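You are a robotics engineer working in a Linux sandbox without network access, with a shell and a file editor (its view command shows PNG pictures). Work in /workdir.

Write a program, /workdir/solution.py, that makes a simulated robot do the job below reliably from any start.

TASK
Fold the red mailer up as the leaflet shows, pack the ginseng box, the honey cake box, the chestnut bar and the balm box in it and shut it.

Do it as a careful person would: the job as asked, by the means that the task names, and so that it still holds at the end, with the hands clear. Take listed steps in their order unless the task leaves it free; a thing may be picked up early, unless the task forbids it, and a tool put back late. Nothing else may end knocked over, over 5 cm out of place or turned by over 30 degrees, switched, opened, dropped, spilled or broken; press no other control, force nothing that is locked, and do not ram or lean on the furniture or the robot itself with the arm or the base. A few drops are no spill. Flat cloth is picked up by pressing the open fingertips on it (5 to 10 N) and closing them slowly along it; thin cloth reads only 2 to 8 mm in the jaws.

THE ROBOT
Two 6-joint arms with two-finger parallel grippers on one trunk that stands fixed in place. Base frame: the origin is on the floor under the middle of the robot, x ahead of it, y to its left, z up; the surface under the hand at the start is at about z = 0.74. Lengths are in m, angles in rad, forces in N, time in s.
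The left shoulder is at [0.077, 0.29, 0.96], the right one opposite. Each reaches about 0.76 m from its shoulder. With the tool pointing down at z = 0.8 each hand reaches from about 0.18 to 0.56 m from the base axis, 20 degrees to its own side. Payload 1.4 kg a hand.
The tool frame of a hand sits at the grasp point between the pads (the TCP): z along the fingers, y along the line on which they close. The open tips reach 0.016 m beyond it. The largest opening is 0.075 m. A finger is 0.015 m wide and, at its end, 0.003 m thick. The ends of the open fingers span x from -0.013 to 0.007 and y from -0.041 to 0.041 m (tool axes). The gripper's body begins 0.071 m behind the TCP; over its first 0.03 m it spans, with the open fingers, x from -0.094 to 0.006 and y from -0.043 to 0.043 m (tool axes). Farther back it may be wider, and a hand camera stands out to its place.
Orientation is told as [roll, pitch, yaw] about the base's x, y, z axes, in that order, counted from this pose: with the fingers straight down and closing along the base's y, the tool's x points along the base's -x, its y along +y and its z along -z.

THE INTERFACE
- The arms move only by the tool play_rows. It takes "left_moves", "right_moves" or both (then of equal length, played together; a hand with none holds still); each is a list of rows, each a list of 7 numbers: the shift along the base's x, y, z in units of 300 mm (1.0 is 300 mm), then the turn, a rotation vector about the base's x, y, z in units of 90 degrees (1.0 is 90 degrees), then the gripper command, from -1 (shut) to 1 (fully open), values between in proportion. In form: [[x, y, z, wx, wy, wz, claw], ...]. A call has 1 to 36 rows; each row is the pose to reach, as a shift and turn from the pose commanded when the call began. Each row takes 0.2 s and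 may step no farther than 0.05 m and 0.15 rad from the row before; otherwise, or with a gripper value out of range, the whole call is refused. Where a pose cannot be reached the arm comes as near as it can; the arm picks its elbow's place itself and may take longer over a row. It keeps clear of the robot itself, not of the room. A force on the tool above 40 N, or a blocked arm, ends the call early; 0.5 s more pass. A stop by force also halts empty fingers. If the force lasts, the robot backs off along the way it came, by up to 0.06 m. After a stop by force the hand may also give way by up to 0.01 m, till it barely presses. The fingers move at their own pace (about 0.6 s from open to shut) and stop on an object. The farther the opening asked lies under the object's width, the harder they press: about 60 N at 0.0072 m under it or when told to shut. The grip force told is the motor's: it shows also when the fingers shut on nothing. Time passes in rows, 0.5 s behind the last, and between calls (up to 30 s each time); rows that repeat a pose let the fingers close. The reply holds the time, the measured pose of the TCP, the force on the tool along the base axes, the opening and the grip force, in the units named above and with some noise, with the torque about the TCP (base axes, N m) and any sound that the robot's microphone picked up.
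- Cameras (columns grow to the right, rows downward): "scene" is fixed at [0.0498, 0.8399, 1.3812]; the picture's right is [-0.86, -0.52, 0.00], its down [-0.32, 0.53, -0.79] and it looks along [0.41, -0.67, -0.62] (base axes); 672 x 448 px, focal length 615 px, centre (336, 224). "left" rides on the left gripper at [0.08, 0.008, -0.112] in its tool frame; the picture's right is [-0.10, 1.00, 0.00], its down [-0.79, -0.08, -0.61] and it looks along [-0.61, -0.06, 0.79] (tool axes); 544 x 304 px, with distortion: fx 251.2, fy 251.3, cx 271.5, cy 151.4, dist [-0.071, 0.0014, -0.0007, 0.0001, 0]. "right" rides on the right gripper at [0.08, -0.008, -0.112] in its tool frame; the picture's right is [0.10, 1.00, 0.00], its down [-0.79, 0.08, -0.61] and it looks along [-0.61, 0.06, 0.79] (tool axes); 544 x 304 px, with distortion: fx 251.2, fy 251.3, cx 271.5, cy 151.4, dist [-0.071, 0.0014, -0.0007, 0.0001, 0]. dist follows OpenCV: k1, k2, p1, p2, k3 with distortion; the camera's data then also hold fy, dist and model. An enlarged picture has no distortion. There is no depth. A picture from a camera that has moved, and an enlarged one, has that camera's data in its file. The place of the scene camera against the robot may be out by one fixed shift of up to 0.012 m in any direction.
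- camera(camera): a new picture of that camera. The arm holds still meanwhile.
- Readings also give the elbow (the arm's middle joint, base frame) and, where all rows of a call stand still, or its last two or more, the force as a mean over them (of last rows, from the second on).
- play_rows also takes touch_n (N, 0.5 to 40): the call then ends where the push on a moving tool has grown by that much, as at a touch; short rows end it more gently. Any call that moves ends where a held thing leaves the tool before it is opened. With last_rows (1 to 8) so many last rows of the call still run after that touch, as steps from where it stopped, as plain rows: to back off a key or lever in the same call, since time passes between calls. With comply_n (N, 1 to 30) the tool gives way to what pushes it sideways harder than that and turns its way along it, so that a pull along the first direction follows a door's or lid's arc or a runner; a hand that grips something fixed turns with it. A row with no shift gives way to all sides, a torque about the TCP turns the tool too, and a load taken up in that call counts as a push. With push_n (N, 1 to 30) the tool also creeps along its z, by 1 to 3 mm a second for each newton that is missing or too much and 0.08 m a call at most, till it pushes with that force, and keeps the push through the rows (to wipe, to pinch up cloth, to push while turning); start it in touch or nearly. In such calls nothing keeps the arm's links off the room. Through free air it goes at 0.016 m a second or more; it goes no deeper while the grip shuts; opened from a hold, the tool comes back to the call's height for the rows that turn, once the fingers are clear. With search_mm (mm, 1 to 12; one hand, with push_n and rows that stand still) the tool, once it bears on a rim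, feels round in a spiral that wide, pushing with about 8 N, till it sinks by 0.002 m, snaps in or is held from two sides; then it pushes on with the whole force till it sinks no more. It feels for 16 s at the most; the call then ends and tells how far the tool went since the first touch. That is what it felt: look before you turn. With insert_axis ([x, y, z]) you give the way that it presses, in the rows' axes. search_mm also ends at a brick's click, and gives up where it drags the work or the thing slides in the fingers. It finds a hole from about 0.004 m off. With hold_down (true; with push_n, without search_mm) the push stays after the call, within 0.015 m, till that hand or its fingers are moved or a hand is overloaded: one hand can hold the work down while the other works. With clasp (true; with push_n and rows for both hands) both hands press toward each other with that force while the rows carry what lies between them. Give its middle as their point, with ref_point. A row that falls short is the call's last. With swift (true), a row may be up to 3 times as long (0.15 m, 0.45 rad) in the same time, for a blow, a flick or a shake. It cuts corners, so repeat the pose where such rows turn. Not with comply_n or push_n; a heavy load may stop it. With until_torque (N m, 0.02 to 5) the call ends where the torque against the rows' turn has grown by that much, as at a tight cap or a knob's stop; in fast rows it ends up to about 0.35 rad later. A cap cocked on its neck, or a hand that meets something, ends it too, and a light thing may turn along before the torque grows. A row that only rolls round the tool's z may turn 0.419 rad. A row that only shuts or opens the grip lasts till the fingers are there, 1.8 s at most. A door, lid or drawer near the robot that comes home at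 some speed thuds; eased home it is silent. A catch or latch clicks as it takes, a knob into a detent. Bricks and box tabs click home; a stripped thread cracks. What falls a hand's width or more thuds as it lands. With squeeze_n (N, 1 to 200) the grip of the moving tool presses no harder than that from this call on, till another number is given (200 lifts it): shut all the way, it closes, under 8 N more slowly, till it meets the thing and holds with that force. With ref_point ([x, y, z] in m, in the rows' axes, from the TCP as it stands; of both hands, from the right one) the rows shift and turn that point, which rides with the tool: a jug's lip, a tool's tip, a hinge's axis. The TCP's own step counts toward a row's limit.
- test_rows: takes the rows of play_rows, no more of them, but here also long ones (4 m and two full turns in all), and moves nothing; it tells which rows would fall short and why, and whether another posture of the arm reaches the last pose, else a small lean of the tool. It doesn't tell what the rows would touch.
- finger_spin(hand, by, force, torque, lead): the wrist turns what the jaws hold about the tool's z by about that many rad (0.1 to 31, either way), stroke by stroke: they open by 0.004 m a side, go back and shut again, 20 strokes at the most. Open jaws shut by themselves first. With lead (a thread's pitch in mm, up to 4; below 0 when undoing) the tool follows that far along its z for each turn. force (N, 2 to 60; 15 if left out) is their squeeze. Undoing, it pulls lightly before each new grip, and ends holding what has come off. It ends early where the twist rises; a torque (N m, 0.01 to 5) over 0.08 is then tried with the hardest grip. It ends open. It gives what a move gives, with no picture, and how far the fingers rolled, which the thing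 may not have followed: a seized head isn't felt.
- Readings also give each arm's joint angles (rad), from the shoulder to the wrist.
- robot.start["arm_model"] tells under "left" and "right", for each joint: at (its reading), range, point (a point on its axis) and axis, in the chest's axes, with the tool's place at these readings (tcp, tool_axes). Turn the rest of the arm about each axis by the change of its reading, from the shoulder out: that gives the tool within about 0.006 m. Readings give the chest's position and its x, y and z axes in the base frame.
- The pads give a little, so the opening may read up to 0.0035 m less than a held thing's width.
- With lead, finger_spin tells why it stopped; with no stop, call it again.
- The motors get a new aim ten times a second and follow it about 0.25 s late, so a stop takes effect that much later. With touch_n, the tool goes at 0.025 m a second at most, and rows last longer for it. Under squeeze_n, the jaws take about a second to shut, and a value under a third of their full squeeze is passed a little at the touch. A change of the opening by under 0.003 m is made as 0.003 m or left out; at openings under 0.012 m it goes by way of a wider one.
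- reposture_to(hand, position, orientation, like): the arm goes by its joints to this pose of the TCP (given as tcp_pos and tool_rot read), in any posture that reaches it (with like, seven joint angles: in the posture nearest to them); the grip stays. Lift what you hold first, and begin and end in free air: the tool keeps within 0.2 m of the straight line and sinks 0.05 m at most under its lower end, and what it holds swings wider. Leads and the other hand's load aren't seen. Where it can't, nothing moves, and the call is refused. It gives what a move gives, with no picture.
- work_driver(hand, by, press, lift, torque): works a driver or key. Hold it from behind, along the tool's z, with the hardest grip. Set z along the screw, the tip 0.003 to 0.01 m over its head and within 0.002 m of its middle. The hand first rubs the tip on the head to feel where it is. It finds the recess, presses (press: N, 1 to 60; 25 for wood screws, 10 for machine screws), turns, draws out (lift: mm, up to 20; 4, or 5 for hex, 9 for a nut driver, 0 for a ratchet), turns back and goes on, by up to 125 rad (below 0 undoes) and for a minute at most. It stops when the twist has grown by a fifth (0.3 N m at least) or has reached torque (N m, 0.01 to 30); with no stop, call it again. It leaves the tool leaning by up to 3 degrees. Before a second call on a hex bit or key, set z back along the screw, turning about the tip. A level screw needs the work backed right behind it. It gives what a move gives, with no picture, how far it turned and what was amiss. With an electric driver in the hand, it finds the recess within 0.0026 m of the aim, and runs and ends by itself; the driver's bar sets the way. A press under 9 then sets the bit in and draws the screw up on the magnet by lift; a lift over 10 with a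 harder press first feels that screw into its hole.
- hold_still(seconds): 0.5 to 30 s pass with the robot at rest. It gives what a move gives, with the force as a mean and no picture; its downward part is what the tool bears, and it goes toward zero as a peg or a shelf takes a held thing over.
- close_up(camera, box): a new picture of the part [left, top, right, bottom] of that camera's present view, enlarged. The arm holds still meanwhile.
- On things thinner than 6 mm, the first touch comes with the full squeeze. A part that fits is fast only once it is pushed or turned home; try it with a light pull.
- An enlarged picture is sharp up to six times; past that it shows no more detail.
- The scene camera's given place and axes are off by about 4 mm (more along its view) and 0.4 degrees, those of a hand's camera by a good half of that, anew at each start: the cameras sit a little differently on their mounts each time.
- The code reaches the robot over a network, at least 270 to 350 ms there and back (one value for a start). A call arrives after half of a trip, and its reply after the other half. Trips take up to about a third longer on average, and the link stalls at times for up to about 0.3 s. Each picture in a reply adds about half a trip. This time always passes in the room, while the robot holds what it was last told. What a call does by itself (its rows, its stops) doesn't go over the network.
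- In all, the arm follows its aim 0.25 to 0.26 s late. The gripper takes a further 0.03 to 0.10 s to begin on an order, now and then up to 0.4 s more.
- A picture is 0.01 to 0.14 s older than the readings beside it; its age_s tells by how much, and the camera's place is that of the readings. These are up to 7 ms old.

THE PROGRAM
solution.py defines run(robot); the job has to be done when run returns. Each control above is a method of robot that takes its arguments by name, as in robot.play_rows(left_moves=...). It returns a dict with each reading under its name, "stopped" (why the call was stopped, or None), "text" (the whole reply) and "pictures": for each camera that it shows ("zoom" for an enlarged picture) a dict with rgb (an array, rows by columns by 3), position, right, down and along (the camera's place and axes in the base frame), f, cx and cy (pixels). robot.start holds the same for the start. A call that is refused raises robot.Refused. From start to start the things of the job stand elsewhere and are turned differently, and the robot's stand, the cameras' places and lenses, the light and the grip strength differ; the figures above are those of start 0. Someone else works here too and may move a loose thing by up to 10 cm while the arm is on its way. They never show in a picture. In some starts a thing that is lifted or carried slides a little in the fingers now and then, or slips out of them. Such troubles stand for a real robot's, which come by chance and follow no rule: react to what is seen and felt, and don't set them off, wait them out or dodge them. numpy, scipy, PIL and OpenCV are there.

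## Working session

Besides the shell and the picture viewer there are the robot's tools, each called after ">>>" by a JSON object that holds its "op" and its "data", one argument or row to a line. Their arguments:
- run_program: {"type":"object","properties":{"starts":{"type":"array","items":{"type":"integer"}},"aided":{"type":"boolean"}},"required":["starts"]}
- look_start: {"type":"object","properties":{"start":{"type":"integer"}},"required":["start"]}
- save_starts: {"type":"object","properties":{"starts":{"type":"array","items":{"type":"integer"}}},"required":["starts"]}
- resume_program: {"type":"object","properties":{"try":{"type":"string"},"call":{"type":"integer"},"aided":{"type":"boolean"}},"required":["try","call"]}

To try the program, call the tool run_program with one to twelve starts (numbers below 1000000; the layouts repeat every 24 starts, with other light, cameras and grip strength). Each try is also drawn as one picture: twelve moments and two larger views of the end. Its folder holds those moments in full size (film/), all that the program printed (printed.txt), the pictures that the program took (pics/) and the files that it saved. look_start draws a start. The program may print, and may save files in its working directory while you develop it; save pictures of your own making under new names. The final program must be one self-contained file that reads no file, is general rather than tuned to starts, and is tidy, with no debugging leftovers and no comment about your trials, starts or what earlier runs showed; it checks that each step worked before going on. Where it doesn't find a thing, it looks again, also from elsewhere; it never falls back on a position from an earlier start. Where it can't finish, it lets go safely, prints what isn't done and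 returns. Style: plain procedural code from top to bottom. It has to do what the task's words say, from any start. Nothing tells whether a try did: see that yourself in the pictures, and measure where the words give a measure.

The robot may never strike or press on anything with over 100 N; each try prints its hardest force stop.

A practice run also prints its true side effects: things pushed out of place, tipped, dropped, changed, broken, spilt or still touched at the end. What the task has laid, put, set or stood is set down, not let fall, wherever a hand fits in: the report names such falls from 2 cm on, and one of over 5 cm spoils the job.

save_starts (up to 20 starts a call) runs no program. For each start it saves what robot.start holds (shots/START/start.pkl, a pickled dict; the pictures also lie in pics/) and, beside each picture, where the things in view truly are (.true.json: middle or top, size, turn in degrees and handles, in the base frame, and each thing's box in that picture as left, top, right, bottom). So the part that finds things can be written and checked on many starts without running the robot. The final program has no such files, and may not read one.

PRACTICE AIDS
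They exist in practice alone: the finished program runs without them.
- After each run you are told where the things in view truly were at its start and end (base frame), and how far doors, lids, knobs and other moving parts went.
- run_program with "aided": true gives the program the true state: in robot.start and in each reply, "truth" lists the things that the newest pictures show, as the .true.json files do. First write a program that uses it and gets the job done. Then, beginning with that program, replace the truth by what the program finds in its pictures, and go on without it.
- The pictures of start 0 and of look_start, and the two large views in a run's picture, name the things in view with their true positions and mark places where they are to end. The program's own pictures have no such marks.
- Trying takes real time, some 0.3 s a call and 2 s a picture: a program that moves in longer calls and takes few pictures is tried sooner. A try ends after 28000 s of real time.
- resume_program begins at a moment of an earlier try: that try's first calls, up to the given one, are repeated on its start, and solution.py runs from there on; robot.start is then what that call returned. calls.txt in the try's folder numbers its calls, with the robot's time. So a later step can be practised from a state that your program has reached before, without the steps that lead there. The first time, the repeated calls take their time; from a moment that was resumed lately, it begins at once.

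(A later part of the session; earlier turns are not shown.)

```bash
cd /workdir; cat src/28_ready.py; cat dev/harness.py dev/which.py; cat dev/mock.py
```

```text
# ---------------------------------------------------------------- getting to know the place

HIGH_LOOKS = (0.34, 0.16, 0), (0.41, 0.36, 0), (0.33, 0.52, 80), (0.24, 0.40, 0)
LOW_LOOKS = ((130, -40, 170, 0, 0, 0), (130, -15, 80, 0, 25, 0), (130, -68, 80, 21, 0, 90),
             (130, 20, 80, 40, 30, 92), (200, -40, 80, 48, 10, 0), (160, -60, 80, 22, 8, -70))


def high_pictures(looks, hands=HANDS):
    views = []
    for x, y, roll in looks:
        travel(**{hand: [(np.array([x, -SIDE[hand] * y, 0.96]), yawed(SIDE[hand] * roll) @ DOWN, 75)] for hand in hands})
        views += [picture(camera) for camera in hands + (('scene',) if y > 0.38 else ())]
    return views


def low_pictures(looks):
    """Pictures of the flat blank from postures like those in which the hands will work."""
    place, views = frame(), []
    set_frame(0.38, np.clip(place[1], -0.1, 0.03), -90)
    for u, v, z, *lean in looks:
        travel(**{hand: [at((SIDE[hand] * u, v, z), leaning(hand, *lean), 75)] for hand in HANDS})
        views += [picture(hand) for hand in HANDS]
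    set_frame(*place)
    return views


def survey():
    """Finds the blank, learns the errors of the arms and cameras from it, and finds the table and the items."""
    views = high_pictures(HIGH_LOOKS)
    if find_blank(views) < 0.4:
        views += high_pictures([(x - 0.05, y + 0.04, roll + 30) for x, y, roll in HIGH_LOOKS])
        if find_blank(views) < 0.3:
            raise Failed('the flat red mailer was not found')
    views += low_pictures(LOW_LOOKS)
    calibrate(views)
    find_table(views)
    shares = table_map(views)
    for name in SIZES:
        score, S.items[name] = spot_item(name, shares)
        if score < 0.2:
            search_for(name)


# ---------------------------------------------------------------- handling the items

def hand_for(name):
    return 'left' if S.items[name][1] > S.origin[1] else 'right'


def apart(one, other, period=360):
    """The difference between two angles, the short way round."""
    return (one - other + period / 2) % period - period / 2


def distance(one, other):
    """How far apart two places are."""
    return np.hypot(one[0] - other[0], one[1] - other[1])


def search_for(name):
    """Looks over the whole table for an item."""
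    views = high_pictures(HIGH_LOOKS[1:] + ((0.42, 0.3, -50),))
    score, place = spot_item(name, table_map(views))
    if score < 0.2:
        raise Failed(f'the {name} was not found')
    S.items[name] = place


def sight(name):
    """Finds an item's exact place from close by, from one side after another."""
    eyes, fits = [], []
    for attempt in range(7):
        if attempt == 3:
            search_for(name)
        hand, (x, y, yaw), stances = hand_for(name), S.items[name], []
        for twist in range(0, 360, 30):
            for lean in (-12, 0, 14, 28):
                for tilt in (-15, 0, 15):
                    axes = over((x, y, yaw + twist), 0, lean, tilt)[1]
                    position = (x, y, TABLE + 0.018) - axes @ (-0.035, 0, 0.135)
                    eye = position + axes @ (0.08, 0, -0.112)
                    merit = (min(slack(hand, position, axes), 18) * 5 + min([0.13] + [np.linalg.norm(eye - seen) for seen in eyes]) * 500
                             - abs(apart(twist, 0, 180)) / 3 - abs(apart(yaw + twist, 180 + 20 * SIDE[hand])) / 10 - abs(lean) / 2 - abs(tilt))
                    stances.append((merit, position, axes, eye))
        _, position, axes, eye = max(stances, key=lambda stance: stance[0])
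        go(hand, (position, axes, 75), rest=1)
        view = picture(hand)
        score, rough = spot_item(name, table_map([view]))
        moved = score > 0.2 and distance(rough, S.items[name]) > 0.035
        step, place = fit_item(name, view, rough if score > 0.45 else S.items[name])
        dbg_item(name, score, step, place)
        agreed = ((score > 0.55 and distance(place, rough) < 0.01 and abs(apart(place[2], rough[2], 180)) < 12)
                  or any(distance(place, other) < 0.004 and abs(apart(place[2], other[2], 180)) < 3 for other in fits))
        if score > 0.12 and step > (0.13 if agreed else 0.24) and distance(place, S.items[name]) < 0.035:
            S.items[name] = place
            return
        if score > 0.12 and step > 0.12:
            fits.append(place)
        S.items[name], eyes = (rough, []) if moved else (S.items[name], eyes + [eye])
    raise Failed(f'the {name} was not seen clearly')


def footprint(name, place):
    """Points all over the underside of an item at a place."""
    length, width, _ = np.divide(SIZES[name], 2000)
    points = np.stack(np.meshgrid(np.linspace(-length, length, 7), np.linspace(-width, width, 3), [TABLE]), -1).reshape(-1, 3)
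    return points @ yawed(place[2]).T + (*place[:2], 0)


def packing_grip(hand, place):
    """From which of its ends an item is best taken for packing, and the slack of that grip."""
    grips = [place + (0, 0, flip) for flip in (0, 180)]
    slacks = [min(slack(hand, *over(grip, z, 28)) for z in (0, 70)) for grip in grips]
    best = np.argmax([min(free, 15) - abs(apart(grip[2], 180)) / 90 for grip, free in zip(grips, slacks)])
    return grips[best], slacks[best]


def take(name, place, lean, tilt=0, spare=22):
    """Grips an item by its long sides, low down; False, with the hand lifted and open again, if that failed."""
    hand, width = hand_for(name), SIZES[name][1]
    twisted = abs(apart(place[2], S.items[name][2], 180)) > 5
    gap = min(75, width + spare + 12 * twisted)
    arrived = go(hand, over(place, 70, lean, tilt, gap), over(place, 34, lean, tilt), rest=1)
    if arrived and touch_down(hand, depth=-8) < 12 + gap / 2 * abs(sin(tilt)):
        go(hand, by((0, 0, 2 if tilt else 4), hand))
        jaws(hand, 0, squeeze_n=15, rest=3)
        dbg('gripped', hand)
        if -6 < S.gap[hand] - width < 4 + 16 * twisted:
            return True
    release(hand, gap)
    return False


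def release(hand, gap, height=70):
    go(hand, (S.pos[hand], S.rot[hand], gap), rest=2, squeeze_n=200)
    go(hand, by((0, 0, 25), hand), step=12)
    go(hand, by((0, 0, height - 25), hand))


def parking_plan(name, free):
    """Chooses a grip, and a place with room around it from which the item is easily packed."""
    hand, start = hand_for(name), S.items[name]
    free = free.copy()
    for other in S.items.keys() - {name}:
        for point in footprint(other, S.items[other]):
            free = np.minimum(free, np.linalg.norm(GROUND - point, axis=-1) * 1000 - 22).astype(np.float32)
    grips = [(start + (0, 0, flip + twist), lean, tilt, abs(twist) / 2 + abs(tilt) / 2 + abs(lean - 14) / 14)
             for flip in (0, 180) for twist in (0, -25, 25, -40, 40) for lean in (-14, 0, 14, 28, 38, 46) for tilt in (0, -12, 12)]
    grips.sort(key=lambda grip: grip[3] - 2 * min(10, *(slack(hand, *over(grip[0], z, *grip[1:3])) for z in (0, 70))))
    in_reach = (SIDE[hand] * (GROUND[..., 1] - S.origin[1]) < 0) & (np.hypot(GROUND[..., 0] - 0.06, np.abs(GROUND[..., 1]) - 0.3) < 0.53)
    cells, goals = GROUND[::3, ::3][(in_reach & (free > 12))[::3, ::3]], []
    for turned in range(-75, 76, 15):
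        spaces = sample(free, as_cells(footprint(name, (0, 0, start[2] + turned)) + cells[:, None])).min(1)
        costs = np.linalg.norm(cells[:, :2] - start[:2], axis=1) * 100 + abs(turned) / 15 - spaces.clip(None, 14) * 3
        goals += [(cost, (*cell[:2], turned)) for cost, cell in zip(costs, cells)]
    for place, lean, tilt, _ in grips[:4]:
        for _, (x, y, turned) in sorted(goals)[:900]:
            goal = np.array([x, y, place[2] + turned])
            if (packing_grip(hand, np.array([x, y, start[2] + turned]))[1] > 16
                    and min(slack(hand, *over(stop, 15, lean, tilt)) for stop in (goal, (goal + place) / 2)) > 6):
                return place, goal, lean, tilt
    raise Failed(f'there is no room for the {name}')


def set_aside(name, free):
    """Moves an item till it lies where there is room (free, in mm for each cell of the table) and the hand can take it."""
    for attempt in range(5):
        sight(name)
        hand, start = hand_for(name), S.items[name]
        if sample(free, as_cells(footprint(name, start))).min() > 2 and packing_grip(hand, start)[1] > 5:
            return
        place, goal, lean, tilt = parking_plan(name, free)
        dbg_plan(name, place, goal, lean, tilt)
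        if take(name, place, lean, tilt, spare=22 - 10 * (attempt % 2)):
            level = tip(hand)[2]
            if go(hand, *[over(stop, level + up, lean, tilt) for stop, up in ((place, 24), (goal, 24), (goal, 6))], step=30, carrying=True):
                touch_down(hand, 2.5, depth=level - 12)
            S.items[name] = np.array([*(S.pos[hand] + TIP * S.rot[hand][:, 2])[:2], start[2] + goal[2] - place[2]])
            release(hand, S.gap[hand] + 20 if S.gap[hand] > 20 else 75)
    raise Failed(f'the {name} could not be moved aside')


# ---------------------------------------------------------------- making room and laying the blank straight

CENTRE = np.array([0, 0.055, 0])      # the middle of the flat blank's area


def clear_place(place, margin, nearest=0, folds=None):
    """The place closest to a given one, and no nearer to the robot than a limit, where the mailer keeps off the furniture."""
    rim = np.vstack([RIMS[name][::3] @ axes.T + shift for name, (axes, shift) in panel_poses(folds or {}).items()])
    rim = rim @ yawed(place[2]).T / 1000 + (*place[:2], TABLE)
    shifts = np.array([(x, y, 0) for x in np.arange(0, -0.12, -0.005) for y in np.arange(0, -0.2, -0.005) if x == 0 or place[0] + x >= nearest])
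    return place + shifts[(np.minimum(room(rim + shifts[:, None]).min(1), margin) * 10 - np.linalg.norm(shifts, axis=1)).argmax()]


def way_to(goal):
    """The places through which the flat blank is slid."""
    ends = [np.array([*(yawed(yaw) @ CENTRE + (x, y, 0))[:2], yaw]) for x, y, yaw in (frame(), goal)]
    ends[0][2] = goal[2] + apart(ends[0][2], goal[2])
    count = int(max(distance(*ends) / 0.03, abs(ends[1][2] - ends[0][2]) / 8)) + 2
    return [clear_place(stop - yawed(stop[2]) @ CENTRE, 0.015) for stop in np.linspace(*ends, count)[1:]]


def choose_places():
    """Where the mailer is to be for each part of the job, so that it stays on the table and within the arms' range."""
    near = S.table[0]
    prising, walls = max(0.42, near + 0.155) if near < 0.3 else max(0.4, near + 0.088), max(0.378, near + 0.07)
    S.places = {'prising': clear_place(np.array([prising, -0.02, -102]), 0.022, prising - 0.022 * (near < 0.24)),
                'walls': clear_place(np.array([walls, -0.02, -100]), 0.012, walls, {'back': 25}), 'ears': (max(0.366, near + 0.05), -0.01, -86),
                'sides': (max(0.376, near + 0.085), -0.01, -88), 'lid': (max(0.372, near + 0.078), 0.01, -94)}


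def free_space(areas):
    """For each cell of the table, its distance (mm) from the table's edges and from polygons around the mailer's places."""
    free = on_table(GROUND, 0.008) & (room(GROUND) > 0.035)
    for place, polygons in areas:
        free &= ~covered(GROUND, 0, place, polygons)
    return cv2.distanceTransform(free.astype(np.uint8), cv2.DIST_L2, 5) * CELL * 1000


def make_room():
    """Moves aside the items that lie in the way of the blank or of the hands that fold it."""
    flat = [*outlines({}).values(), rectangle(120, 340)]
    areas = [(place, flat) for place in (frame(), *way_to(S.places['prising']), S.places['walls'])]
    areas += [(S.places['walls'], [rectangle(255, 235) + (127, 117)])]
    areas += [(S.places[part], [rectangle(580, 100) - (0, 40), rectangle(500, 270)]) for part in ('ears', 'sides')]
    free = free_space(areas)
    for name in sorted(SIZES, key=lambda name: -abs(S.items[name][1])):
        if sample(free, as_cells(footprint(name, S.items[name]))).min() < 22:
            set_aside(name, free)


def slide_blank(way):
    """Slides the flat blank through some places, under the fingertips of both hands."""
    spots = np.array([(u, v, 0) for u in range(-220, 221, 20) for v in range(-100, 281, 20)])
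    spots = spots[covered(world(spots[:, None] + np.c_[rectangle(36, 36), np.zeros(4)])).all(1)]
    tracks = np.array([spots @ yawed(yaw).T / 1000 + (x, y, 0) for x, y, yaw in (frame(), *way)])

    def above(hand, point, z):
        return over((*point[:2], 180 + 25 * SIDE[hand]), z, 10, 0, 0)

    checks = (0, 90), (0, 0), (len(way) // 2, 0), (-1, 0), (-1, 50)
    slacks = [np.min([[slack(hand, *above(hand, point, z)) for point in tracks[i]] for i, z in checks], 0) for hand in HANDS]
    spacing = (tracks[:, :, None, 1] - tracks[:, None, :, 1]).min(0) * 1000
    inland = (tracks[..., 0].min(0) - S.table[0]) * 1000
    merit = np.minimum(np.minimum(slacks[0], inland)[:, None], np.minimum(np.minimum(slacks[1], inland), spacing - 195)).clip(None, 25)
    merit += np.linalg.norm(spots[:, None] - spots, axis=-1) / 20
    chosen = dict(zip(HANDS, np.unravel_index(merit.argmax(), merit.shape)))
    dbg_plan('slide', spots[chosen['left']], spots[chosen['right']], merit.max(), len(way))
    travel(**{hand: [above(hand, tracks[0, i], z) for z in (90, 16)] for hand, i in chosen.items()})
    level = {hand: touch_down(hand) - 2 for hand in HANDS}
    press = dict(step=8, push_n=7, insert_axis=[0, 0, -1])
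    move(**{hand: [above(hand, point, level[hand]) for point in tracks[[0, 0, *range(len(tracks))], i]] for hand, i in chosen.items()}, **press)
    dbg('dragged', *HANDS)
    move(**{hand: [by(lag(hand) * (1, 1, 0), hand)] for hand in HANDS}, **press)
    dbg('more', *HANDS)
    lift_off(*HANDS, height=60)
    for hand in HANDS:
        aim_here(hand)
    set_frame(*way[-1])


def lay_straight():
    """Brings the flat blank to the place where its folding begins."""
    goal = S.places['prising']
    for leeway in (1, 1, 1, 1, 1.5, 1.5, 2, 2):
        match(high_pictures(HIGH_LOOKS[:1]) + [picture('scene')], ())
        dbg_look('blank')
        if max(distance(frame(), goal) / 0.016, abs(apart(frame()[2], goal[2])) / 4, (goal[0] - frame()[0]) / 0.008) < leeway:
            calibrate(low_pictures(LOW_LOOKS[1:4]), (0.004, 0.004, 1))
            return
        slide_blank([place for place in way_to(goal) if abs(apart(place[2], frame()[2])) < 50])
    raise Failed('the blank could not be laid straight')

# ---------------- dev harness
import pickle,builtins,time
np.set_printoptions(precision=1,suppress=True,linewidth=200)
_LOG=open('log.txt','w')
def print(*a): builtins.print(*a,file=_LOG);_LOG.flush()
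S.truth={};S.n=0
_note=note
def note(r):
    for t in r.get('truth',[]): S.truth[t['name']]=t
    if r.get('stopped') and 'changed by as much' not in r['stopped']: print('   !!',r['stopped'][:140])
    for l in r.get('text','').split('\n'):
        if 'out of reach' in l or any(w in l.lower() for w in('sound','heard','click','microph')): print('   !!',l.replace('out of reach, approached as far as the arm can: ','OOR ')[:140])
    return _note(r)
S.T=np.zeros(3);S.Tc=np.zeros(2)
def to_cal(x,y,yaw): return np.r_[S.Tc+yawed(S.T[2])[:2,:2]@((x,y)-S.Tc)+S.T[:2],yaw+S.T[2]]
def true_place(): m=S.truth['red mailer'];return to_cal(*m['centre'][:2],m['yaw'])
def true_frame(): set_frame(*true_place())
def tie():
    m=S.truth['red mailer'];S.Tc=np.array(m['centre'][:2]);S.T=frame()-(*S.Tc,m['yaw']);print('tie',S.T*(1e3,1e3,1),*[np.degrees(S.errors[h][:6]) for h in HANDS])
def now(n): return 0 if mocked() else S.truth['red mailer '+n]['now']
def ang():
    t={x['name']:x for x in S.reply.get('truth',[])};m=S.truth['red mailer']
    return ' '.join(f"{''.join(w[0] for w in n.split()[2:])}={x['now']:.0f}" for n,x in sorted(t.items()) if 'now' in x and abs(x['now'])>0.9)+f" |M{np.round(local(np.r_[true_place()[:2],m['centre'][2]]),0)} {true_place()[2]-frame()[2]:.0f}"+(f" tilt{m['tilt']}" if m['tilt'] else '')
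def dbg(tag,*hs):
    if tag in('gripped','carried','floor') and not mocked():
        n=min(SIZES,key=lambda n:np.linalg.norm(np.r_[item_place(n)[:2],S.truth[n]['centre'][2]]-world(tip(hs[0]))));tag+=f" {n[:4]}{np.round((np.r_[item_place(n)[:2],S.truth[n]['centre'][2]]-world(tip(hs[0])))@yawed(item_place(n)[2])*1e3)}t{S.truth[n]['tilt']}"
    print(f"{tag} #{0 if mocked() else S.robot.n}",' '.join(f"{h[0]}{np.round(tip(h))} lag{np.round(lag(h))} F{np.round(S.axes.T@S.force[h],1)}"+(f" o{S.gap[h]:.1f}" if S.gap[h]>1 else '')+(f" g{S.reply[h+'_finger_force']:.0f} T{S.reply[h+'_torque'][0]:.2f}" if S.gap[h]>1 and S.reply.get(h+'_finger_force',0)>3 else '') for h in hs).replace('. ',' ').replace('.]',']').replace('  ',' '),ang())
def proj(c,P):
    d=np.asarray(P,float)-c['position'];z=d@c['along'];return c['cx']+c['f']*(d@c['right'])/z,c['cy']+c['f']*(d@c['down'])/z
def keep(tag,r,key):
    for t in r.get('truth',[]): S.truth[t['name']]=t
    S.reply=dict(S.reply,truth=r.get('truth',[]))
    S.n+=1;pic=r['pictures'][key]
    if replaying(): return pic
    pickle.dump(dict(tag=tag,pic=pic,p=dict(S.pos),R=dict(S.rot),o=dict(S.gap),truth=dict(S.truth)),open(f'k{S.n:03d}_{tag}.pkl','wb'))
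    return pic
def snap(tag,point=None,w=0.55,cam='scene'):
    if mocked(): return
    if point is None or cam!='scene' or not hasattr(S,'scene'):
        pic=keep(tag,S.robot.camera(camera=cam),cam)
        if cam=='scene': S.scene=pic
        return
    P=world(point);u,v=proj(S.scene,P);s=w*S.scene['f']/np.linalg.norm(P-S.scene['position'])
    keep(tag,S.robot.close_up(camera='scene',box=[int(x) for x in(max(0,u-s/2),max(0,v-s/3),min(672,u+s/2),min(448,v+s/3))]),'zoom')
def picture(camera):
    r=S.robot.camera(camera=camera);pic=r['pictures'][camera]
    for t in r.get('truth',[]): S.truth[t['name']]=t
    S.n+=1;v=as_view(camera,pic)
    if camera=='scene': S.scene=pic
    if not replaying(): pickle.dump(dict(tag='%d'%S.robot.n,view={k:x for k,x in v.items() if k not in('red','clear','small')},pos=dict(S.pos),rot=dict(S.rot),pic=pic,errors=S.errors,frame=frame(),folds=dict(S.folds),truth=dict(S.truth),place=true_place(),gap=dict(S.gap)),open(f'v{S.robot.n:03d}_{camera}.pkl','wb'))
    return v
LONG={'outer':'outer wall','top':'wall top','inner':'inner wall','front':'front wall','back':'back wall','wing':'lid wing','flap':'tuck flap'}
def tname(n): return 'red mailer '+' '.join(n.split()[:-1]+[LONG.get(n.split()[-1],n.split()[-1])])
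_look=look
def look(*loose):
    if mocked(): S.folds={**{n:0 for n in loose},**S.folds};return
    q=_look(*loose);dbg_look('look %.2f'%q,*loose);return q
def dbg_look(tag,*loose):
    if mocked(): return
    e=(frame()-true_place())*(1e3,1e3,1);e[2]=apart(e[2],0)
    print(f'{tag} #{S.robot.n} t{S.reply.get("t",0):.0f} err',e,' '.join(f"{n}={S.folds[n]:.0f}/{S.truth.get(tname(n),{}).get('now',-99):.0f}" for n in loose),'LOOK OFF' if np.hypot(*e[:2])>6 or abs(e[2])>2.5 else '')
def item_place(name): t=S.truth[name];return to_cal(*t['centre'][:2],t['yaw'])
def dbg_item(name,score,step,place):
    if mocked(): return
    t=item_place(name);print(f'sight #{S.robot.n} {name[:4]} {score:.2f} {step:.2f} at',place*(1e3,1e3,1),'err',np.r_[(place-t)[:2]@yawed(t[2])[:2,:2]*1e3,apart(place[2],t[2],180)],f"z{S.truth[name]['centre'][2]*1e3-740:.0f} tilt{S.truth[name]['tilt']}")
def dbg_plan(*a): print('plan',*[np.round(x*(1e3,1e3,1)) if isinstance(x,np.ndarray) and x.dtype==float else round(x,2) if isinstance(x,float) else x for x in a])
def dbg_items():
    if mocked(): return
    print('   items',' '.join(f"{n[:4]}{np.round(local(np.r_[item_place(n)[:2],S.truth[n]['centre'][2]]))} y{(item_place(n)[2]-frame()[2])%180-90:.0f} t{S.truth[n]['tilt']}" for n in SLOTS))
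def mocked(): return type(S.robot).__name__=='Mock'
import glob,os,json
class Proxy:
    """records replies; on a resumed try serves the recorded ones first"""
    def __init__(s,robot,n=0):
        s.r=robot;s.Refused=robot.Refused;s.old=[];s.start=robot.start;s.f=open('rec.pkl','wb');s.i=open('rec.idx','w');s.n=n
        if robot.start.get('t',0)>0.05 and not n:
            key=s.key(robot.start);best=None
            for d in sorted(glob.glob('/workdir/runs/*/rec.idx'),reverse=True)[:150]:
                for n,l in enumerate(open(d)):
                    k=json.loads(l)
                    if n and abs(k[0]-key[0])<0.6 and len(k)==len(key):
                        e=np.abs(np.subtract(k,key)[1:]).max()+.001*abs(k[0]-key[0])
                        if best is None or e<best[0]-1e-9: best=e,d,n
            assert best[0]<.002,best
            f=open(best[1][:-3]+'pkl','rb');recs=[pickle.load(f) for _ in range(best[2]+1)]
            builtins.print('resumed',best,file=_LOG);s.start=recs[0][1];s.old=recs[1:]
        s.put('start',s.start)
    def key(s,r): return [r.get('t',0)]+[float(x) for h in HANDS for x in r.get(h+'_tcp_pos',[])]
    def put(s,name,r):
        pickle.dump((name,r),s.f);s.f.flush();s.i.write(json.dumps(s.key(r))+'\n');s.i.flush()
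    def __getattr__(s,name):
        def call(**k):
            if s.old:
                n,r=s.old.pop(0)
                if n!=name: builtins.print('REPLAY MISMATCH',s.n,n,name,file=_LOG)
            else: r=getattr(s.r,name)(**k)
            s.n+=1;s.put(name,r);return r
        return call
_start=start
def start(robot): _start(robot if type(robot).__name__=='Mock' else Proxy(robot))
def replaying(): return not mocked() and len(S.robot.old)>0
_print=print
def print(*a):
    if not (S.robot is not None and replaying()): _print(*a)

_survey=survey
def survey():
    _survey()
    if mocked(): return
    tie();print('layout',which(),'table',np.array(S.table)*1e3,'easel',np.array(S.easel)*1e3,*[n[:4]+str(np.round((S.items[n]-item_place(n))[:2]*1e3)) for n in SIZES if n in S.truth])
_calibrate=calibrate
def calibrate(views,*a):
    f=_calibrate(views,*a)
    if a: dbg_look('recal');tie()
    return f
def stepper(name,f):
    def g():
        f();dbg('== '+f.__name__+' t%.0f'%S.reply.get('t',0))
        if not mocked() and not replaying(): pickle.dump({k:v for k,v in vars(S).items() if k[0]!='_' and k not in('robot','reply')},open(f'state_{S.robot.n}.pkl','wb'))
    return name,g
STEPS=[stepper(*s) for s in STEPS]
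def load_state(robot,run,n):
    for k,v in pickle.load(open(f'/workdir/runs/{run}/state_{n}.pkl','rb')).items(): setattr(S,k,v)
    if type(robot).__name__=='Mock':
        S.robot=robot
        for h in HANDS: robot.p[h],robot.R[h]=S.sent[h]
        note(robot.rep())
    else: S.robot=Proxy(robot,n);note(robot.start)
LAY={0: (0.444, -0.078, 23), 1: (0.386, -0.005, -101), 2: (0.298, -0.003, -77), 3: (0.404, 0.015, -120), 4: (0.437, 0.072, -101), 5: (0.389, 0.006, -77), 6: (0.454, -0.11, -108), 7: (0.368, 0.07, -109), 8: (0.316, 0.038, -99), 9: (0.415, -0.005, -101), 10: (0.379, -0.14, -61), 11: (0.357, 0.045, -99), 12: (0.324, -0.07, -90), 13: (0.409, -0.024, -96), 14: (0.371, -0.005, -87), 15: (0.431, -0.093, -108), 16: (0.4, -0.083, -106), 17: (0.433, 0.107, -122), 18: (0.317, -0.143, -85), 19: (0.399, 0.034, -106), 20: (0.408, 0.043, -106), 21: (0.476, -0.199, -114), 22: (0.392, -0.242, -74), 23: (0.379, -0.133, -90)}
def which():
    m=S.truth['red mailer'];return min(LAY,key=lambda s:np.hypot(LAY[s][0]-m['centre'][0],LAY[s][1]-m['centre'][1])+abs(LAY[s][2]-m['yaw'])*0.003)
"""dry run: python3 dev/mock.py x y yaw  -> reach margins / arm gaps of solution.py per dbg tag"""
import sys,os,numpy as np
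os.chdir('/workdir/tmp')
G={};exec(open('/workdir/solution.py').read(),G);K={'np':np};exec(open('/workdir/dev/kin.py').read(),K);exec(open('/workdir/dev/coll.py').read(),K)
from scipy.spatial.transform import Rotation as Rot
DOWN=np.diag([-1.,1,-1])
HP=np.array([(x,y,z) for x in(-94,6) for y in(-43,43) for z in(-55,-101)]+[(x,y,z) for x in(73,97) for y in(-20,20) for z in(-130,-106)]+[(0,-40,16),(0,40,16)])/1e3
class Mock:
    mock=1;hold={}
    class Refused(Exception): pass
    def __init__(s,x,y,yaw):
        s.p={'left':np.array([.31,.2,.97]),'right':np.array([.34,-.2,.95])};s.R={h:DOWN for h in s.p};s.o={h:.075 for h in s.p};s.t=0;s.m=(x,y,yaw);s.w={};s.start=s.rep()
    def rep(s,stop=None):
        r={'t':round(s.t),'stopped':stop,'text':'','truth':[dict(name='red mailer',centre=[*s.m[:2],.741],yaw=s.m[2],tilt=0)]}
        for h in s.p: r.update({h+'_tcp_pos':s.p[h],h+'_tool_rot':Rot.from_matrix(s.R[h]@DOWN.T).as_euler('xyz'),h+'_ft_force':np.zeros(3),h+'_opening':s.o[h],h+'_torque':np.zeros(3)})
        return r
    def rec(s,k,v,info=''):
        if k not in s.w or v<s.w[k][0]: s.w[k]=(v,info)
    def check(s):
        C={}
        for h in s.p:
            q,_,sp=K['ik'](h,s.p[h],s.R[h]);L=K['LIM'];m=np.minimum(q-L[:,0],L[:,1]-q);s.rec(h[0]+'near',516.2-sp*1e3-180);m[2]=1
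            s.rec(h[0]+'J',np.degrees(m.min()),f'j{m.argmin()+1}');s.rec(h[0]+'reach',sp*1e3);C[h]=K['caps'](h,s.p[h],s.R[h])
            if G['S'].table:
                for i,r in ((2,.055),(3,.04)): s.rec('room',(G['room'](np.array(C[h][i])).min()-r)*1e3,h[0]+str(i))
                s.rec('room',G['room'](s.p[h]+HP@s.R[h].T).min()*1e3,h[0]+'hand')
            for i,r in ((2,.066),(3,.044),(4,.04),(5,.018)):
                for P in C[h][i]: s.rec('slab',(np.hypot(max(P[0]-.161,0),max(P[2]-.876,0))-r)*1e3,h[0]+str(i))
        r=[.06,.075,.072,.046,.04,.018,.012]
        for i in range(7):
            for j in range(7): s.rec('arms',(K["segd"](*C["left"][i],*C["right"][j])-r[i]-r[j]+(.03 if max(i,j)<2 else -.022 if 5 in(i,j) else 0))*1e3,f'{i}{j}')
    def play_rows(s,touch_n=None,**k):
        b={h:(s.p[h],s.R[h]) for h in s.p};hs=[h for h in s.p if h+'_moves' in k];s.t+=.85
        for i in range(len(k[hs[0]+'_moves'])):
            s.t+=.2
            for h in hs:
                p0,R0=s.p[h],s.R[h]
                w=np.array(k[h+'_moves'][i]);s.p[h]=b[h][0]+w[:3]*.3;s.R[h]=Rot.from_rotvec(w[3:6]*np.pi/2).as_matrix()@b[h][1];s.o[h]=max((w[6]+1)*.0375,s.hold.get(h,.0025))
                assert np.linalg.norm(s.p[h]-p0)<.05 and Rot.from_matrix(s.R[h]@R0.T).magnitude()<.149
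            s.check()
            T={h:G['true_pose'](h,s.p[h],s.R[h]) for h in hs} if touch_n else 0
            if touch_n and any((T[h][0]+.016*T[h][1][:,2])[2]-abs(T[h][1][2,1])*s.o[h]/2<.743 for h in hs): return s.rep('changed by as much')
            if touch_n and k.get('none'): pass
        if 'left_moves' in k or 1: G['S'].clicks+=1
        return s.rep()
    def hold_still(s,seconds): s.t+=seconds;return s.rep()
def dbg(tag,*h):
    R=G['S'].robot;lim=dict(lJ=6,rJ=6,lreach=12,rreach=12,lnear=-99,rnear=-99,slab=10,arms=22,room=10)
    bad=' '.join(f'{k}={v:.0f}{"("+i+")" if i else ""}' for k,(v,i) in R.w.items() if v<lim[k] or 'all' in sys.argv)
    if bad and tag!='survey': print(f'  {tag}: {bad}')
    R.w={}
import pickle,time
L=pickle.load(open('/workdir/dev/layouts.pkl','rb'));S=G['S']
G['dbg']=dbg;G['print']=lambda *a:print(' ',*a) if str(a[0]).startswith(('Stop','plan')) and (a[0]!='plan' or 'plan' in sys.argv) else None
OFF=[float(a[4:]) for a in sys.argv if a.startswith('off=')] or [0]
def survey():
    for h in G['HANDS']: S.errors[h][3]=np.radians(OFF[0]);S.aim[h]=(*G['true_pose'](h,*S.sent[h]),75)
    S.table,S.easel,S.items,S.folds=lay['table'],lay['easel'],{n:p.copy() for n,p in lay['items'].items()},{};G['set_frame'](*lay['blank']);G['high_pictures'](G['HIGH_LOOKS']);G['low_pictures'](G['LOW_LOOKS']);dbg('survey')
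_take=G['take'];_jaws=G['jaws']
def take(name,*a,**k):
    Mock.hold={G['hand_for'](name):G['SIZES'][name][1]/1e3};return _take(name,*a,**k)
_pf=G['pinch_front'];_pr=G['prise_up_front']
def free(f):
    def g(*a): Mock.hold={};return f(*a)
    return g
G.update(survey=survey,picture=lambda c:None,calibrate=lambda *a:None,match=lambda *a:None,table_map=lambda *a:None,take=take,pinch_front=free(_pf),prise_up_front=free(_pr),
  spot_item=lambda n,s:(1,S.items[n]),fit_item=lambda n,v,p:(1,p),is_inside=lambda n,h:G['travel'](**{h:[G['at']((G['SIDE'][h]*60,-20,140),G['leaning'](h,0,0,90),75)]}) or 1)
for i in [int(a) for a in sys.argv[1:] if a.isdigit() and __name__=='__main__']:
    lay=L[i];t0=time.time();S.table=None;S.pressing={};R=Mock(*lay['blank']);print('layout',i);G['run'](R);dbg('end');print('  time',round(R.t),'cpu',round(time.time()-t0),*[np.round(np.multiply(S.places[k],(1e3,1e3,1))) for k in('prising','walls')])
```

```bash
cd /workdir; cat src/15_model.py src/20_see.py; cat tmp/s5.py; cat tmp/sights.py tmp/s1.py
```

```text
# ---------------------------------------------------------------- the mailer's shape

def both_halves(outline):
    return outline + [(-u, v) for u, v in outline[::-1]]


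# name: (parent, a point of its crease, the way in which it leaves the crease, outline), all on the flat blank
PANELS = {
    'base': (None, None, None, both_halves([(108.3, -66.5), (108.3, 66.5)])),
    'front': ('base', (0, -66.5), (0, -1), both_halves([(0.1, -119), (6.5, -121), (10, -124.5), (12, -129.8), (105.5, -129.8), (105.5, -66.5)])),
    'back': ('base', (0, 66.5), (0, 1), both_halves([(105.5, 66.5), (105.5, 129.5)])),
    'lid': ('back', (0, 129.5), (0, 1), both_halves([(99.3, 129.5), (99.3, 259)])),
    'flap': ('lid', (0, 259), (0, 1), both_halves([(93.5, 259), (93.5, 297), (91.5, 304), (88, 309.5), (81, 314), (74, 315.8)])),
}
for side, s in SIDE.items():
    ear = [(105, 70.3), (165, 70.3), (168.7, 74), (168.7, 112), (144.5, 124.8), (105, 127.5)]
    for name, parent, crease, outline in (
            ('front ear', 'front', 105, [(u, -v) for u, v in ear]),
            ('back ear', 'back', 105, ear),
            ('wing', 'lid', 97.5, [(97.5, 132), (109, 134), (116, 137.7), (123, 143.4), (135.5, 157.7), (149.3, 181),
                                   (152.4, 188.4), (152.4, 233.3), (97.5, 254)]),
            ('outer', 'base', 108.3, [(108.3, -68.3), (171.3, -68.3), (171.3, 68.3), (108.3, 68.3)]),
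            ('top', side + ' outer', 171.3, [(171.3, -66), (178.1, -64), (178.1, 64), (171.3, 66)]),
            ('inner', side + ' top', 178.1, [(178.1, -64), (241, -61), (241, 61), (178.1, 64)])):
        PANELS[f'{side} {name}'] = parent, (s * crease, 0), (s, 0), [(s * u, v) for u, v in outline]


def panel_poses(folds):
    """The turn and shift that take each panel from the flat blank to its place, for fold angles in degrees."""
    poses = {'base': (np.eye(3), np.zeros(3))}
    for name, (parent, crease, way, _) in PANELS.items():
        if parent:
            axes, shift = poses[parent]
            spin, pivot = turn(np.cross((*way, 0), (0, 0, np.radians(folds.get(name, 0))))), np.array([*crease, 1.5])
            poses[name] = axes @ spin, shift + axes @ (pivot - spin @ pivot)
    return poses


def outlines(folds):
    """The corners of every panel in the mailer's frame."""
    return {name: np.array([(u, v, 1.5) for u, v in PANELS[name][3]]) @ axes.T + shift
            for name, (axes, shift) in panel_poses(folds).items()}


# ---------------------------------------------------------------- seeing the mailer

def project(view, points):
    """Pixels of points that are given in a camera's own axes."""
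    x, y = np.moveaxis(np.clip(points[..., :2] / np.maximum(points[..., 2:], 1e-3), -1.6, 1.6), -1, 0)
    k1, k2, p1, p2, k3 = view.get('dist', np.zeros(5))
    r2 = x * x + y * y
    radial = 1 + r2 * (k1 + r2 * (k2 + r2 * k3))
    x, y = x * radial + 2 * p1 * x * y + p2 * (r2 + 2 * x * x), y * radial + p1 * (r2 + 2 * y * y) + 2 * p2 * x * y
    return np.stack([view['cx'] + view['f'] * x, view['cy'] + view.get('fy', view['f']) * y], -1)


def sample(image, pixels):
    """The image at pixels of any shape; 0 outside it."""
    x, y = (pixels[..., i].reshape(-1, 1).astype(np.float32) for i in (0, 1))
    parts = [cv2.remap(image, x[i:i + 30000], y[i:i + 30000], cv2.INTER_LINEAR) for i in range(0, len(x), 30000)]
    return np.concatenate(parts).reshape(pixels.shape[:-1] + image.shape[2:])


def ramp(values, zero, one):
    return np.clip((values - zero) / (one - zero), 0, 1)


def redness(rgb):
    """1 where a picture shows the red card, -1 where it surely does not, 0 where the dark robot may hide it."""
    r, g, b = np.moveaxis(cv2.GaussianBlur(rgb.astype(np.float32), (0, 0), 0.7), -1, 0)
    red = ramp(g / (r + 1), 0.66, 0.44) * ramp((g - b) / (np.maximum(r - b, 0) + 2), 0.42, 0.22)
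    return (red * ramp(r, 20, 45) - (1 - red) * ramp(g, 50, 75)).astype(np.float32)


def rims(spacing=6):
    """Points along the edge of every panel, on the flat blank."""
    points = {}
    for name, (*_, outline) in PANELS.items():
        corners = np.array([(u, v, 1.5) for u, v in outline])
        points[name] = np.vstack([np.linspace(a, b, int(np.linalg.norm(b - a) / spacing) + 1, endpoint=False)
                                  for a, b in zip(corners, np.roll(corners, -1, 0))])
    return points


RIMS = rims()


def silhouette(view, eye, folds):
    """Points of the mailer's outline as a camera sees it, by panel: their flat places, pixels and outward normals."""
    position, axes = eye
    drawn, seen = np.zeros(view['red'].shape, np.uint8), {}
    for name, (spin, shift) in panel_poses(folds).items():
        flat = RIMS[name] + (0, 0, 1.5 * np.sign((position - shift) @ spin[:, 2] - 1.5))
        points = (flat @ spin.T + shift - position) @ axes
        pixels = project(view, points)
        if (points[:, 2] > 20).any():
            cv2.fillPoly(drawn, [np.round(pixels * 16).astype(np.int32)], 1, shift=4)
            seen[name] = flat, pixels, (np.abs(points[:, :2]) < 1.3 * points[:, 2:]).all(1)
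    found, size = {}, np.array(drawn.shape[::-1])
    for name, (flat, pixels, ahead) in seen.items():
        along = np.roll(pixels, -1, 0) - pixels
        middle = pixels + along / 2
        normal = along[:, ::-1] * (1, -1) / (np.linalg.norm(along, axis=1, keepdims=True) + 1e-9)
        normal *= np.sign((normal * middle).sum(1) @ np.linalg.norm(along, axis=1))
        free = sample(drawn, middle[:, None] + normal[:, None] * [[2.5], [4.5], [7]]).max(1) == 0
        keep = free & ahead & np.roll(ahead, -1) & ((middle > 3) & (middle < size - 4)).all(1)
        if keep.any():
            found[name] = (flat + np.roll(flat, -1, 0))[keep] / 2, middle[keep], normal[keep]
    return found


def find_edges(view, outline, reach):
    """For each point of an outline, the nearest step from red to not red along its normal."""
    edges, steps = {}, np.arange(-reach - 4, reach + 5)
    for name, (flat, pixels, normal) in outline.items():
        profile = sample(view['red'], pixels[:, None] + normal[:, None] * steps[:, None])
        windows = np.lib.stride_tricks.sliding_window_view(profile, 9, 1)
        inner, outer = windows[..., :4].mean(2), -windows[..., 5:].mean(2)
        best = (np.minimum(inner, outer) + 0.3 * (inner + outer) - 0.3 * np.abs(steps[4:-4]) / reach).argmax(1)
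        rows = np.arange(len(best))
        inner, outer = inner[rows, best, None], outer[rows, best, None]
        clear = np.minimum(inner, outer)[:, 0] > 0.4
        offset = steps[4:-4][best] + ramp(windows[rows, best], -outer.clip(0.4), inner.clip(0.4)).sum(1) - 4.5
        if clear.any():
            edges[name] = flat[clear], (pixels + normal * offset[:, None])[clear], normal[clear]
    return edges


def misfit(view, eye, poses, edges):
    """By how many pixels the mailer's outline misses the edges found for it."""
    if not edges:
        return np.zeros(0)
    points = np.vstack([flat @ poses[name][0].T + poses[name][1] for name, (flat, _, _) in edges.items()])
    pixels, normals = (np.vstack([edge[i] for edge in edges.values()]) for i in (1, 2))
    return ((project(view, (points - eye[0]) @ eye[1]) - pixels) * normals).sum(1)


def fit(views, model, spread, reaches):
    """Finds the small corrections with which model(corrections) -> (cameras, folds) matches the pictures.

    spread is the root of their covariance beforehand. Gives them, their covariance, and how many points of the
    outline each picture shows in place.
    """
    x = np.zeros(len(spread))
    for reach in reaches:
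        eyes, folds = model(spread @ x)
        edges = [find_edges(view, silhouette(view, eye, folds), reach) for view, eye in zip(views, eyes)]

        def errors(x):
            eyes, folds = model(spread @ x)
            poses = panel_poses(folds)
            return [misfit(view, eye, poses, found) for view, eye, found in zip(views, eyes, edges)]

        error = np.concatenate(errors(x))
        slopes = np.stack([(np.concatenate(errors(x + step)) - error) / 0.01 for step in np.eye(len(x)) * 0.01], 1)
        change = np.zeros(len(x))
        for scale in (reach, reach / 2, reach / 4, reach / 4):
            weight = 1 / (1 + ((error + slopes @ change) / scale) ** 2) ** 2 / (2 + reach / 3) ** 2
            normal = slopes.T @ (slopes * weight[:, None]) + np.eye(len(x))
            change = -np.linalg.solve(normal, slopes.T @ (weight * error) + x)
        x += change
    return spread @ x, spread @ np.linalg.solve(normal, spread.T), [int((np.abs(e) < 2).sum()) for e in errors(x)]


def as_view(camera, picture):
    """A picture together with its camera's pose: on the tool for a hand's camera, in the room for the scene camera."""
    position, axes = picture['position'], np.stack([picture['right'], picture['down'], picture['along']], 1)
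    view = dict(picture, camera=camera, mount=(position, axes))
    if camera in HANDS:
        tcp, tool_axes = S.read[camera]
        view.update(read=(tcp, tool_axes), lines=joint_lines(camera, tcp, tool_axes),
                    mount=((position - tcp) @ tool_axes, tool_axes.T @ axes))
    view['clear'], red = clear_of_arms(view), redness(picture['rgb'])
    view['red'] = np.maximum(red, red * view['clear'])
    view['small'] = cv2.resize(view['red'], None, fx=0.25, fy=0.25, interpolation=cv2.INTER_AREA)
    return view


def clear_of_arms(view):
    """1 where a picture is not covered by an arm, else 0."""
    (position, axes), clear = camera_pose(view), np.ones(view['rgb'].shape[:2], np.float32)
    for hand in HANDS:
        foot, shoulder, elbow, pitch, wrist, _ = (point for point, _ in joint_lines(hand, S.pos[hand], S.rot[hand]))
        limbs = [(foot - 0.08 * UP, shoulder, 0.06), (shoulder, elbow, 0.055), (elbow, pitch, 0.06)]
        if hand == view['camera']:
            finger = np.array([(8, -2, 19), (8, 6, 19), (-8, -2, 19), (-50, -2, -28), (-96, -2, -50), (10, 26, -46), (10, -2, -80)]) + (0, S.gap[hand] / 2, 0)
            for part in finger, finger * (1, -1, 1), np.array([(x, y, z) for x in (10, -96) for y in (-50, 50) for z in (-68, -90)]):
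                corners = project(view, (part / 1000 - view['mount'][0]) @ view['mount'][1])
                cv2.fillConvexPoly(clear, cv2.convexHull(corners.astype(np.int32)), 0)
        else:
            tips, palm, eye = (S.pos[hand] + S.rot[hand] @ point for point in ((0, 0, 0), (-0.045, 0, -0.085), (0.085, 0, -0.118)))
            limbs += [(pitch, wrist, 0.05), (wrist, palm, 0.07), (palm, tips, 0.045), (palm, eye, 0.025)]
        for start, end, radius in limbs:
            points = (np.linspace(start, end, 14) - position) @ axes
            points = points[(np.abs(points[:, :2]) < 1.6 * points[:, 2:]).all(1)]
            for pixel, depth in zip(project(view, points).astype(int), points[:, 2]):
                cv2.circle(clear, pixel.tolist(), int(view['f'] * radius / depth), 0, -1)
    return clear


def picture(camera):
    return as_view(camera, S.robot.camera(camera=camera)['pictures'][camera])


def camera_pose(view, errors=None):
    errors = (errors or S.errors)[view['camera']]
    position, axes = view['mount'][0] + errors[-6:-3], turn(errors[-3:]) @ view['mount'][1]
    if view['camera'] in HANDS:
        tcp, tool_axes = true_pose(view['camera'], *view['read'], errors, view['lines'])
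        position, axes = tcp + tool_axes @ position, tool_axes @ axes
    return position, axes


def eye_of(pose, place=None):
    """A camera's pose in the frame of the mailer, which stands at a place (x, y, yaw)."""
    x, y, yaw = frame() if place is None else place
    axes = yawed(yaw)
    return (pose[0] - (x, y, TABLE)) @ axes * 1000, axes.T @ pose[1]


def calibrate(views, place_doubt=(0.015, 0.015, 3)):
    """Learns the errors of the arms and the cameras, and where the flat blank lies, from pictures of it."""
    arm = [0.012, 0.012, 0.012, 0.06, 0.035, 0.05] + [0.008] * 3 + [0.007] * 3 + [0.0022] * 3 + [0.004] * 3
    doubt = np.diag(arm + arm + [0.008] * 3 + [0.007] * 3) if S.doubt is None else S.doubt

    def corrected(x):
        return {name: S.errors[name] + part for name, part in zip(S.errors, np.split(x, (18, 36, 42)))}

    def model(x):
        errors = corrected(x)
        return [eye_of(camera_pose(view, errors), frame() + x[42:]) for view in views], {}

    x, covariance, found = fit(views, model, block_diag(doubt, np.diag(place_doubt)), (36, 28, 20, 14, 9, 5, 3, 3))
    S.errors, S.doubt = corrected(x), np.linalg.cholesky(covariance[:42, :42])
    set_frame(*(frame() + x[42:]))
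    for hand in S.sent:
        S.aim[hand] = (*true_pose(hand, *S.sent[hand]), S.aim[hand][2])
        S.pos[hand], S.rot[hand] = true_pose(hand, *S.read[hand])
    return found


def red_within(views, place, corners):
    """The areas (cm2) of red and of other colours that the pictures show within the mailer's panels."""
    areas = np.zeros(2)
    for view in views:
        position, axes = eye_of(view['pose'], place)
        drawn = np.zeros(view['small'].shape, np.uint8)
        for points in corners:
            points = (points - position) @ axes
            if (points[:, 2] > 20).all():
                cv2.fillPoly(drawn, [np.round(project(view, points) * 4).astype(np.int32)], 1, shift=4)
        inside = view['small'][drawn > 0] * (0.4 * np.linalg.norm(position) / view['f']) ** 2
        areas += inside.clip(0).sum(), -inside.clip(None, 0).sum()
    return areas


def settle(views, loose, place, folds):
    """Fits the mailer's place and its loose panels to the edges in pictures, from angles at which the panels cover most red."""
    folds = dict(folds)

    def model(x):
        wobbles = x[3 + len(loose):].reshape(-1, 3)
        eyes = [eye_of((view['pose'][0], turn(wobble) @ view['pose'][1]), place + x[:3]) for view, wobble in zip(views, wobbles)]
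        return eyes, {**folds, **{name: folds.get(name, 0) + change for name, change in zip(loose, x[3:])}}

    for again in (True, False):
        x = fit(views, model, np.diag([0.008, 0.008, 3] + [8] * len(loose) + [0.003] * 3 * len(views)), (24, 16, 10, 6, 4, 3))[0]
        place, folds, changed = place + x[:3], model(x)[1], False
        for name in loose if again else ():
            angles = [folds[name], *range(0, 131, 10)]
            gains = [np.subtract(*red_within(views, place, outlines({**folds, name: angle}).values())) for angle in angles]
            if max(gains) > gains[0] + 15:
                folds[name], changed = angles[np.argmax(gains)], True
        if not changed:
            return red_within(views, place, outlines(folds).values()), place, folds


def match(views, loose):
    """Fits the mailer to pictures; where it is not as expected, searches round about for it."""
    views = [dict(view, pose=camera_pose(view)) for view in views]
    (red, other), place, folds = settle(views, loose, frame(), S.folds)
    if other > 0.03 * red or any(abs(folds[name] - S.folds.get(name, 0)) > 15 for name in loose):
        shifts, corners = np.linspace(-0.1, 0.1, 11), outlines(S.folds).values()
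        places = [frame() + (x, y, yaw) for x in shifts for y in shifts for yaw in (-12, 0, 12)]
        elsewhere = settle(views, loose, max(places, key=lambda place: np.subtract(*red_within(views, place, corners))), S.folds)
        if np.subtract(*elsewhere[0]) > 1.03 * (red - other):
            (red, other), place, folds = elsewhere
    set_frame(*place)
    S.folds = folds
    return other / (red + other + 1)


def look(*loose):
    """Finds anew where the partly folded mailer stands, and the angles of the panels named."""
    return match([picture(camera) for camera in ('scene',) + HANDS], loose)


# ---------------------------------------------------------------- the table from above

CELL = 0.004
GROUND = np.stack(np.meshgrid(np.arange(0.08, 1, CELL), np.arange(-0.85, 0.8, CELL), [TABLE], indexing='ij'), -1)[:, :, 0]


def from_above(view, image, height=0):
    """An image that belongs to a view, laid out on the table or on a level above it; 0 where the camera does not see."""
    position, axes = camera_pose(view)
    return sample(image, project(view, (GROUND + height * UP - position) @ axes))


def stencil(polygons, yaw, reach):
    """Polygons (mm), turned by a yaw and drawn in the table's cells about the middle of a square."""
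    drawn = np.zeros((2 * reach + 1, 2 * reach + 1), np.uint8)
    for corners in polygons:
        cells = np.asarray(corners, float)[:, :2] @ yawed(yaw)[:2, :2].T / 1000 / CELL + reach
        cv2.fillPoly(drawn, [np.round(cells[:, ::-1] * 16).astype(np.int32)], 1, shift=4)
    return drawn.astype(np.float32)


def against_surroundings(shape, width):
    """The filter that takes the mean within a shape less the mean in a band around it."""
    band = cv2.dilate(shape, np.ones((3, 3)), iterations=width) - shape
    return shape / shape.sum() - band / band.sum()


def find_blank(views):
    """Searches the whole table for the flat blank; gives the share of it that the best place explains."""
    red = np.stack([from_above(view, view['red']) for view in views])
    red, best = red.sum(0) / np.maximum(np.abs(red).sum(0), 0.5), (0, None)
    for yaw in range(-270, 90, 4):
        match = cv2.filter2D(red, -1, against_surroundings(stencil(outlines({}).values(), yaw, 92), 8) / 2, borderType=cv2.BORDER_CONSTANT)
        if match.max() > best[0]:
            best = match.max(), (*GROUND.reshape(-1, 3)[match.argmax(), :2], yaw)
    if best[1]:
        set_frame(*best[1])
    return best[0]
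exec(open('/workdir/tmp/s1.py').read().split("if __name__")[0])
np.set_printoptions(precision=1,suppress=True,linewidth=200)
res=[];ims=[]
for d_ in sorted(glob.glob('/workdir/runs/05[6-9]_start*')):
    L=open(d_+'/log.txt').read().split('\n');last=0
    for i,l in enumerate(L):
        m=re.search(r'#(\d+)',l)
        if m: last=int(m[1])
        m=re.match(r'plan inside (\w+)',l)
        if not m: continue
        n=NAME[m[1][:4]];f=min((f for f in glob.glob(d_+'/v*_[lr]*.pkl') if int(f.split('/v')[-1].split('_')[0])>last),key=lambda f:int(f.split('/v')[-1].split('_')[0]))
        d=pickle.load(open(f,'rb'));S.errors=d['errors'];S.pos,S.rot,S.gap=d['pos'],d['rot'],d['gap'];S.folds=d['folds'];set_frame(*d['frame']);v=d['view'];v['clear']=clear_of_arms(v)
        t=re.search(n[:4]+r'\[([^]]*)\] y(-?\d+) t(\d+)',L[i+1]);tp=[float(x) for x in t[1].split()]
        g=np.r_[world((SLOTS[n][1],5,0))[:2],frame()[2]+90]
        st,q=fit_item(n,v,g,TABLE+.003);lq=local(np.r_[q[:2],TABLE]);e=np.r_[lq[:2]-tp[:2],apart(q[2]-frame()[2]-90,float(t[2]),180)]
        res.append((n,f[14:],st,e,tp,t[3]));ims.append(crop(n,v,[np.r_[world(tp)[:2],frame()[2]+90+float(t[2])],q],220,.003))
for n in SIZES:
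    r=[x for x in res if x[0]==n];E=np.array([x[3] for x in r]);bad=(np.abs(E)>(5,5,4)).any(1)
    print(n,len(r),'mean',E[~bad].mean(0),'std',E[~bad].std(0),'steps',np.percentile([x[2] for x in r],(0,10,50)).round(2).tolist())
    for x,b in zip(r,bad):
        if b: print('    ',x[1],round(float(x[2]),2),x[3],x[4:])
mont(ims[-24:],'sight_c.png',6)
"""collect all close sightings (picture + truth) from the aided runs"""
import glob,re,pickle,os
out=[]
for d in sorted(glob.glob('/workdir/runs/05[5-9]_start*')+glob.glob('/workdir/runs/06*_start*')):
    if not os.path.exists(d+'/log.txt'): continue
    for l in open(d+'/log.txt'):
        m=re.match(r'sight #(\d+) (\w+) ([\d.]+) ([\d.]+) at \[([^]]*)\] err \[([^]]*)\]',l)
        if m:
            f=glob.glob(f'{d}/v{int(m[1]):03d}_*.pkl')
            if f: out.append((f[0],m[2],float(m[3]),float(m[4]),[float(x) for x in m[5].split()],[float(x) for x in m[6].split()]))
pickle.dump(out,open('/workdir/tmp/sights.pk','wb'));print(len(out))
for o in out:
    if 9<abs(o[5][0])<30 and o[3]>.2: print(o[0][14:],o[1:4],o[5])
import glob,pickle,sys
for f in sorted(glob.glob('/workdir/src/*.py')): exec(open(f).read())
SI=pickle.load(open('/workdir/tmp/sights.pk','rb'))
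NAME={n[:4]:n for n in SIZES}
def load(o):
    d=pickle.load(open(o[0],'rb'));S.errors=d['errors'];S.pos,S.rot,S.gap=d['pos'],d['rot'],d['gap'];S.folds=d['folds'];set_frame(*d['frame'])
    v=d['view'];v['clear']=clear_of_arms(v);n=NAME[o[1]]
    p=np.array(o[4])/(1e3,1e3,1);e=np.array(o[5]);t=d['truth'][n]
    yaw=p[2]-e[2];k=round(apart(yaw,t['yaw'])/180)*180;yaw_t=yaw-k
    true=np.r_[p[:2]-yawed(yaw_t)[:2,:2]@e[:2]/1e3,yaw_t]
    return n,v,p,true,d
def crop(n,v,places,size=330,z=0):
    eye,ax=camera_pose(v);c=project(v,(np.r_[places[0][:2],TABLE+.01]-eye)@ax);k=size/150
    M=np.array([[k,0,size/2-k*c[0]],[0,k,size*.4-k*c[1]]]);im=cv2.warpAffine(v['rgb'],M,(size,int(size*.8)),flags=cv2.INTER_CUBIC)
    for p,col in zip(places,((0,255,0),(255,0,255),(0,255,255))):
        P=np.c_[rectangle(*SIZES[n][:2])/1e3,np.full(4,TABLE+z+SIZES[n][2]/1e3)]@yawed(p[2]).T+(*p[:2],0)
        for q in project(v,(P-eye)@ax)@M[:,:2].T+M[:,2]: cv2.circle(im,q.astype(int).tolist(),2,col,-1)
    return im
def mont(ims,name,w=4):
    ims=ims+[ims[0]*0]*(-len(ims)%w);cv2.imwrite('/workdir/tmp/'+name,np.vstack([np.hstack(ims[i:i+w]) for i in range(0,len(ims),w)])[...,::-1])
if __name__=='__main__':
    bad=[o for o in SI if 9<abs(o[5][0])<30 and o[3]>.2][::2][:8]+[o for o in SI if o[1]=='gins' and abs(o[5][0])<3][:40:10]
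    ims=[]
    for o in bad: n,v,p,t,d=load(o);ims.append(crop(n,v,[t,p]))
    mont(ims,'sight_a.png')
```

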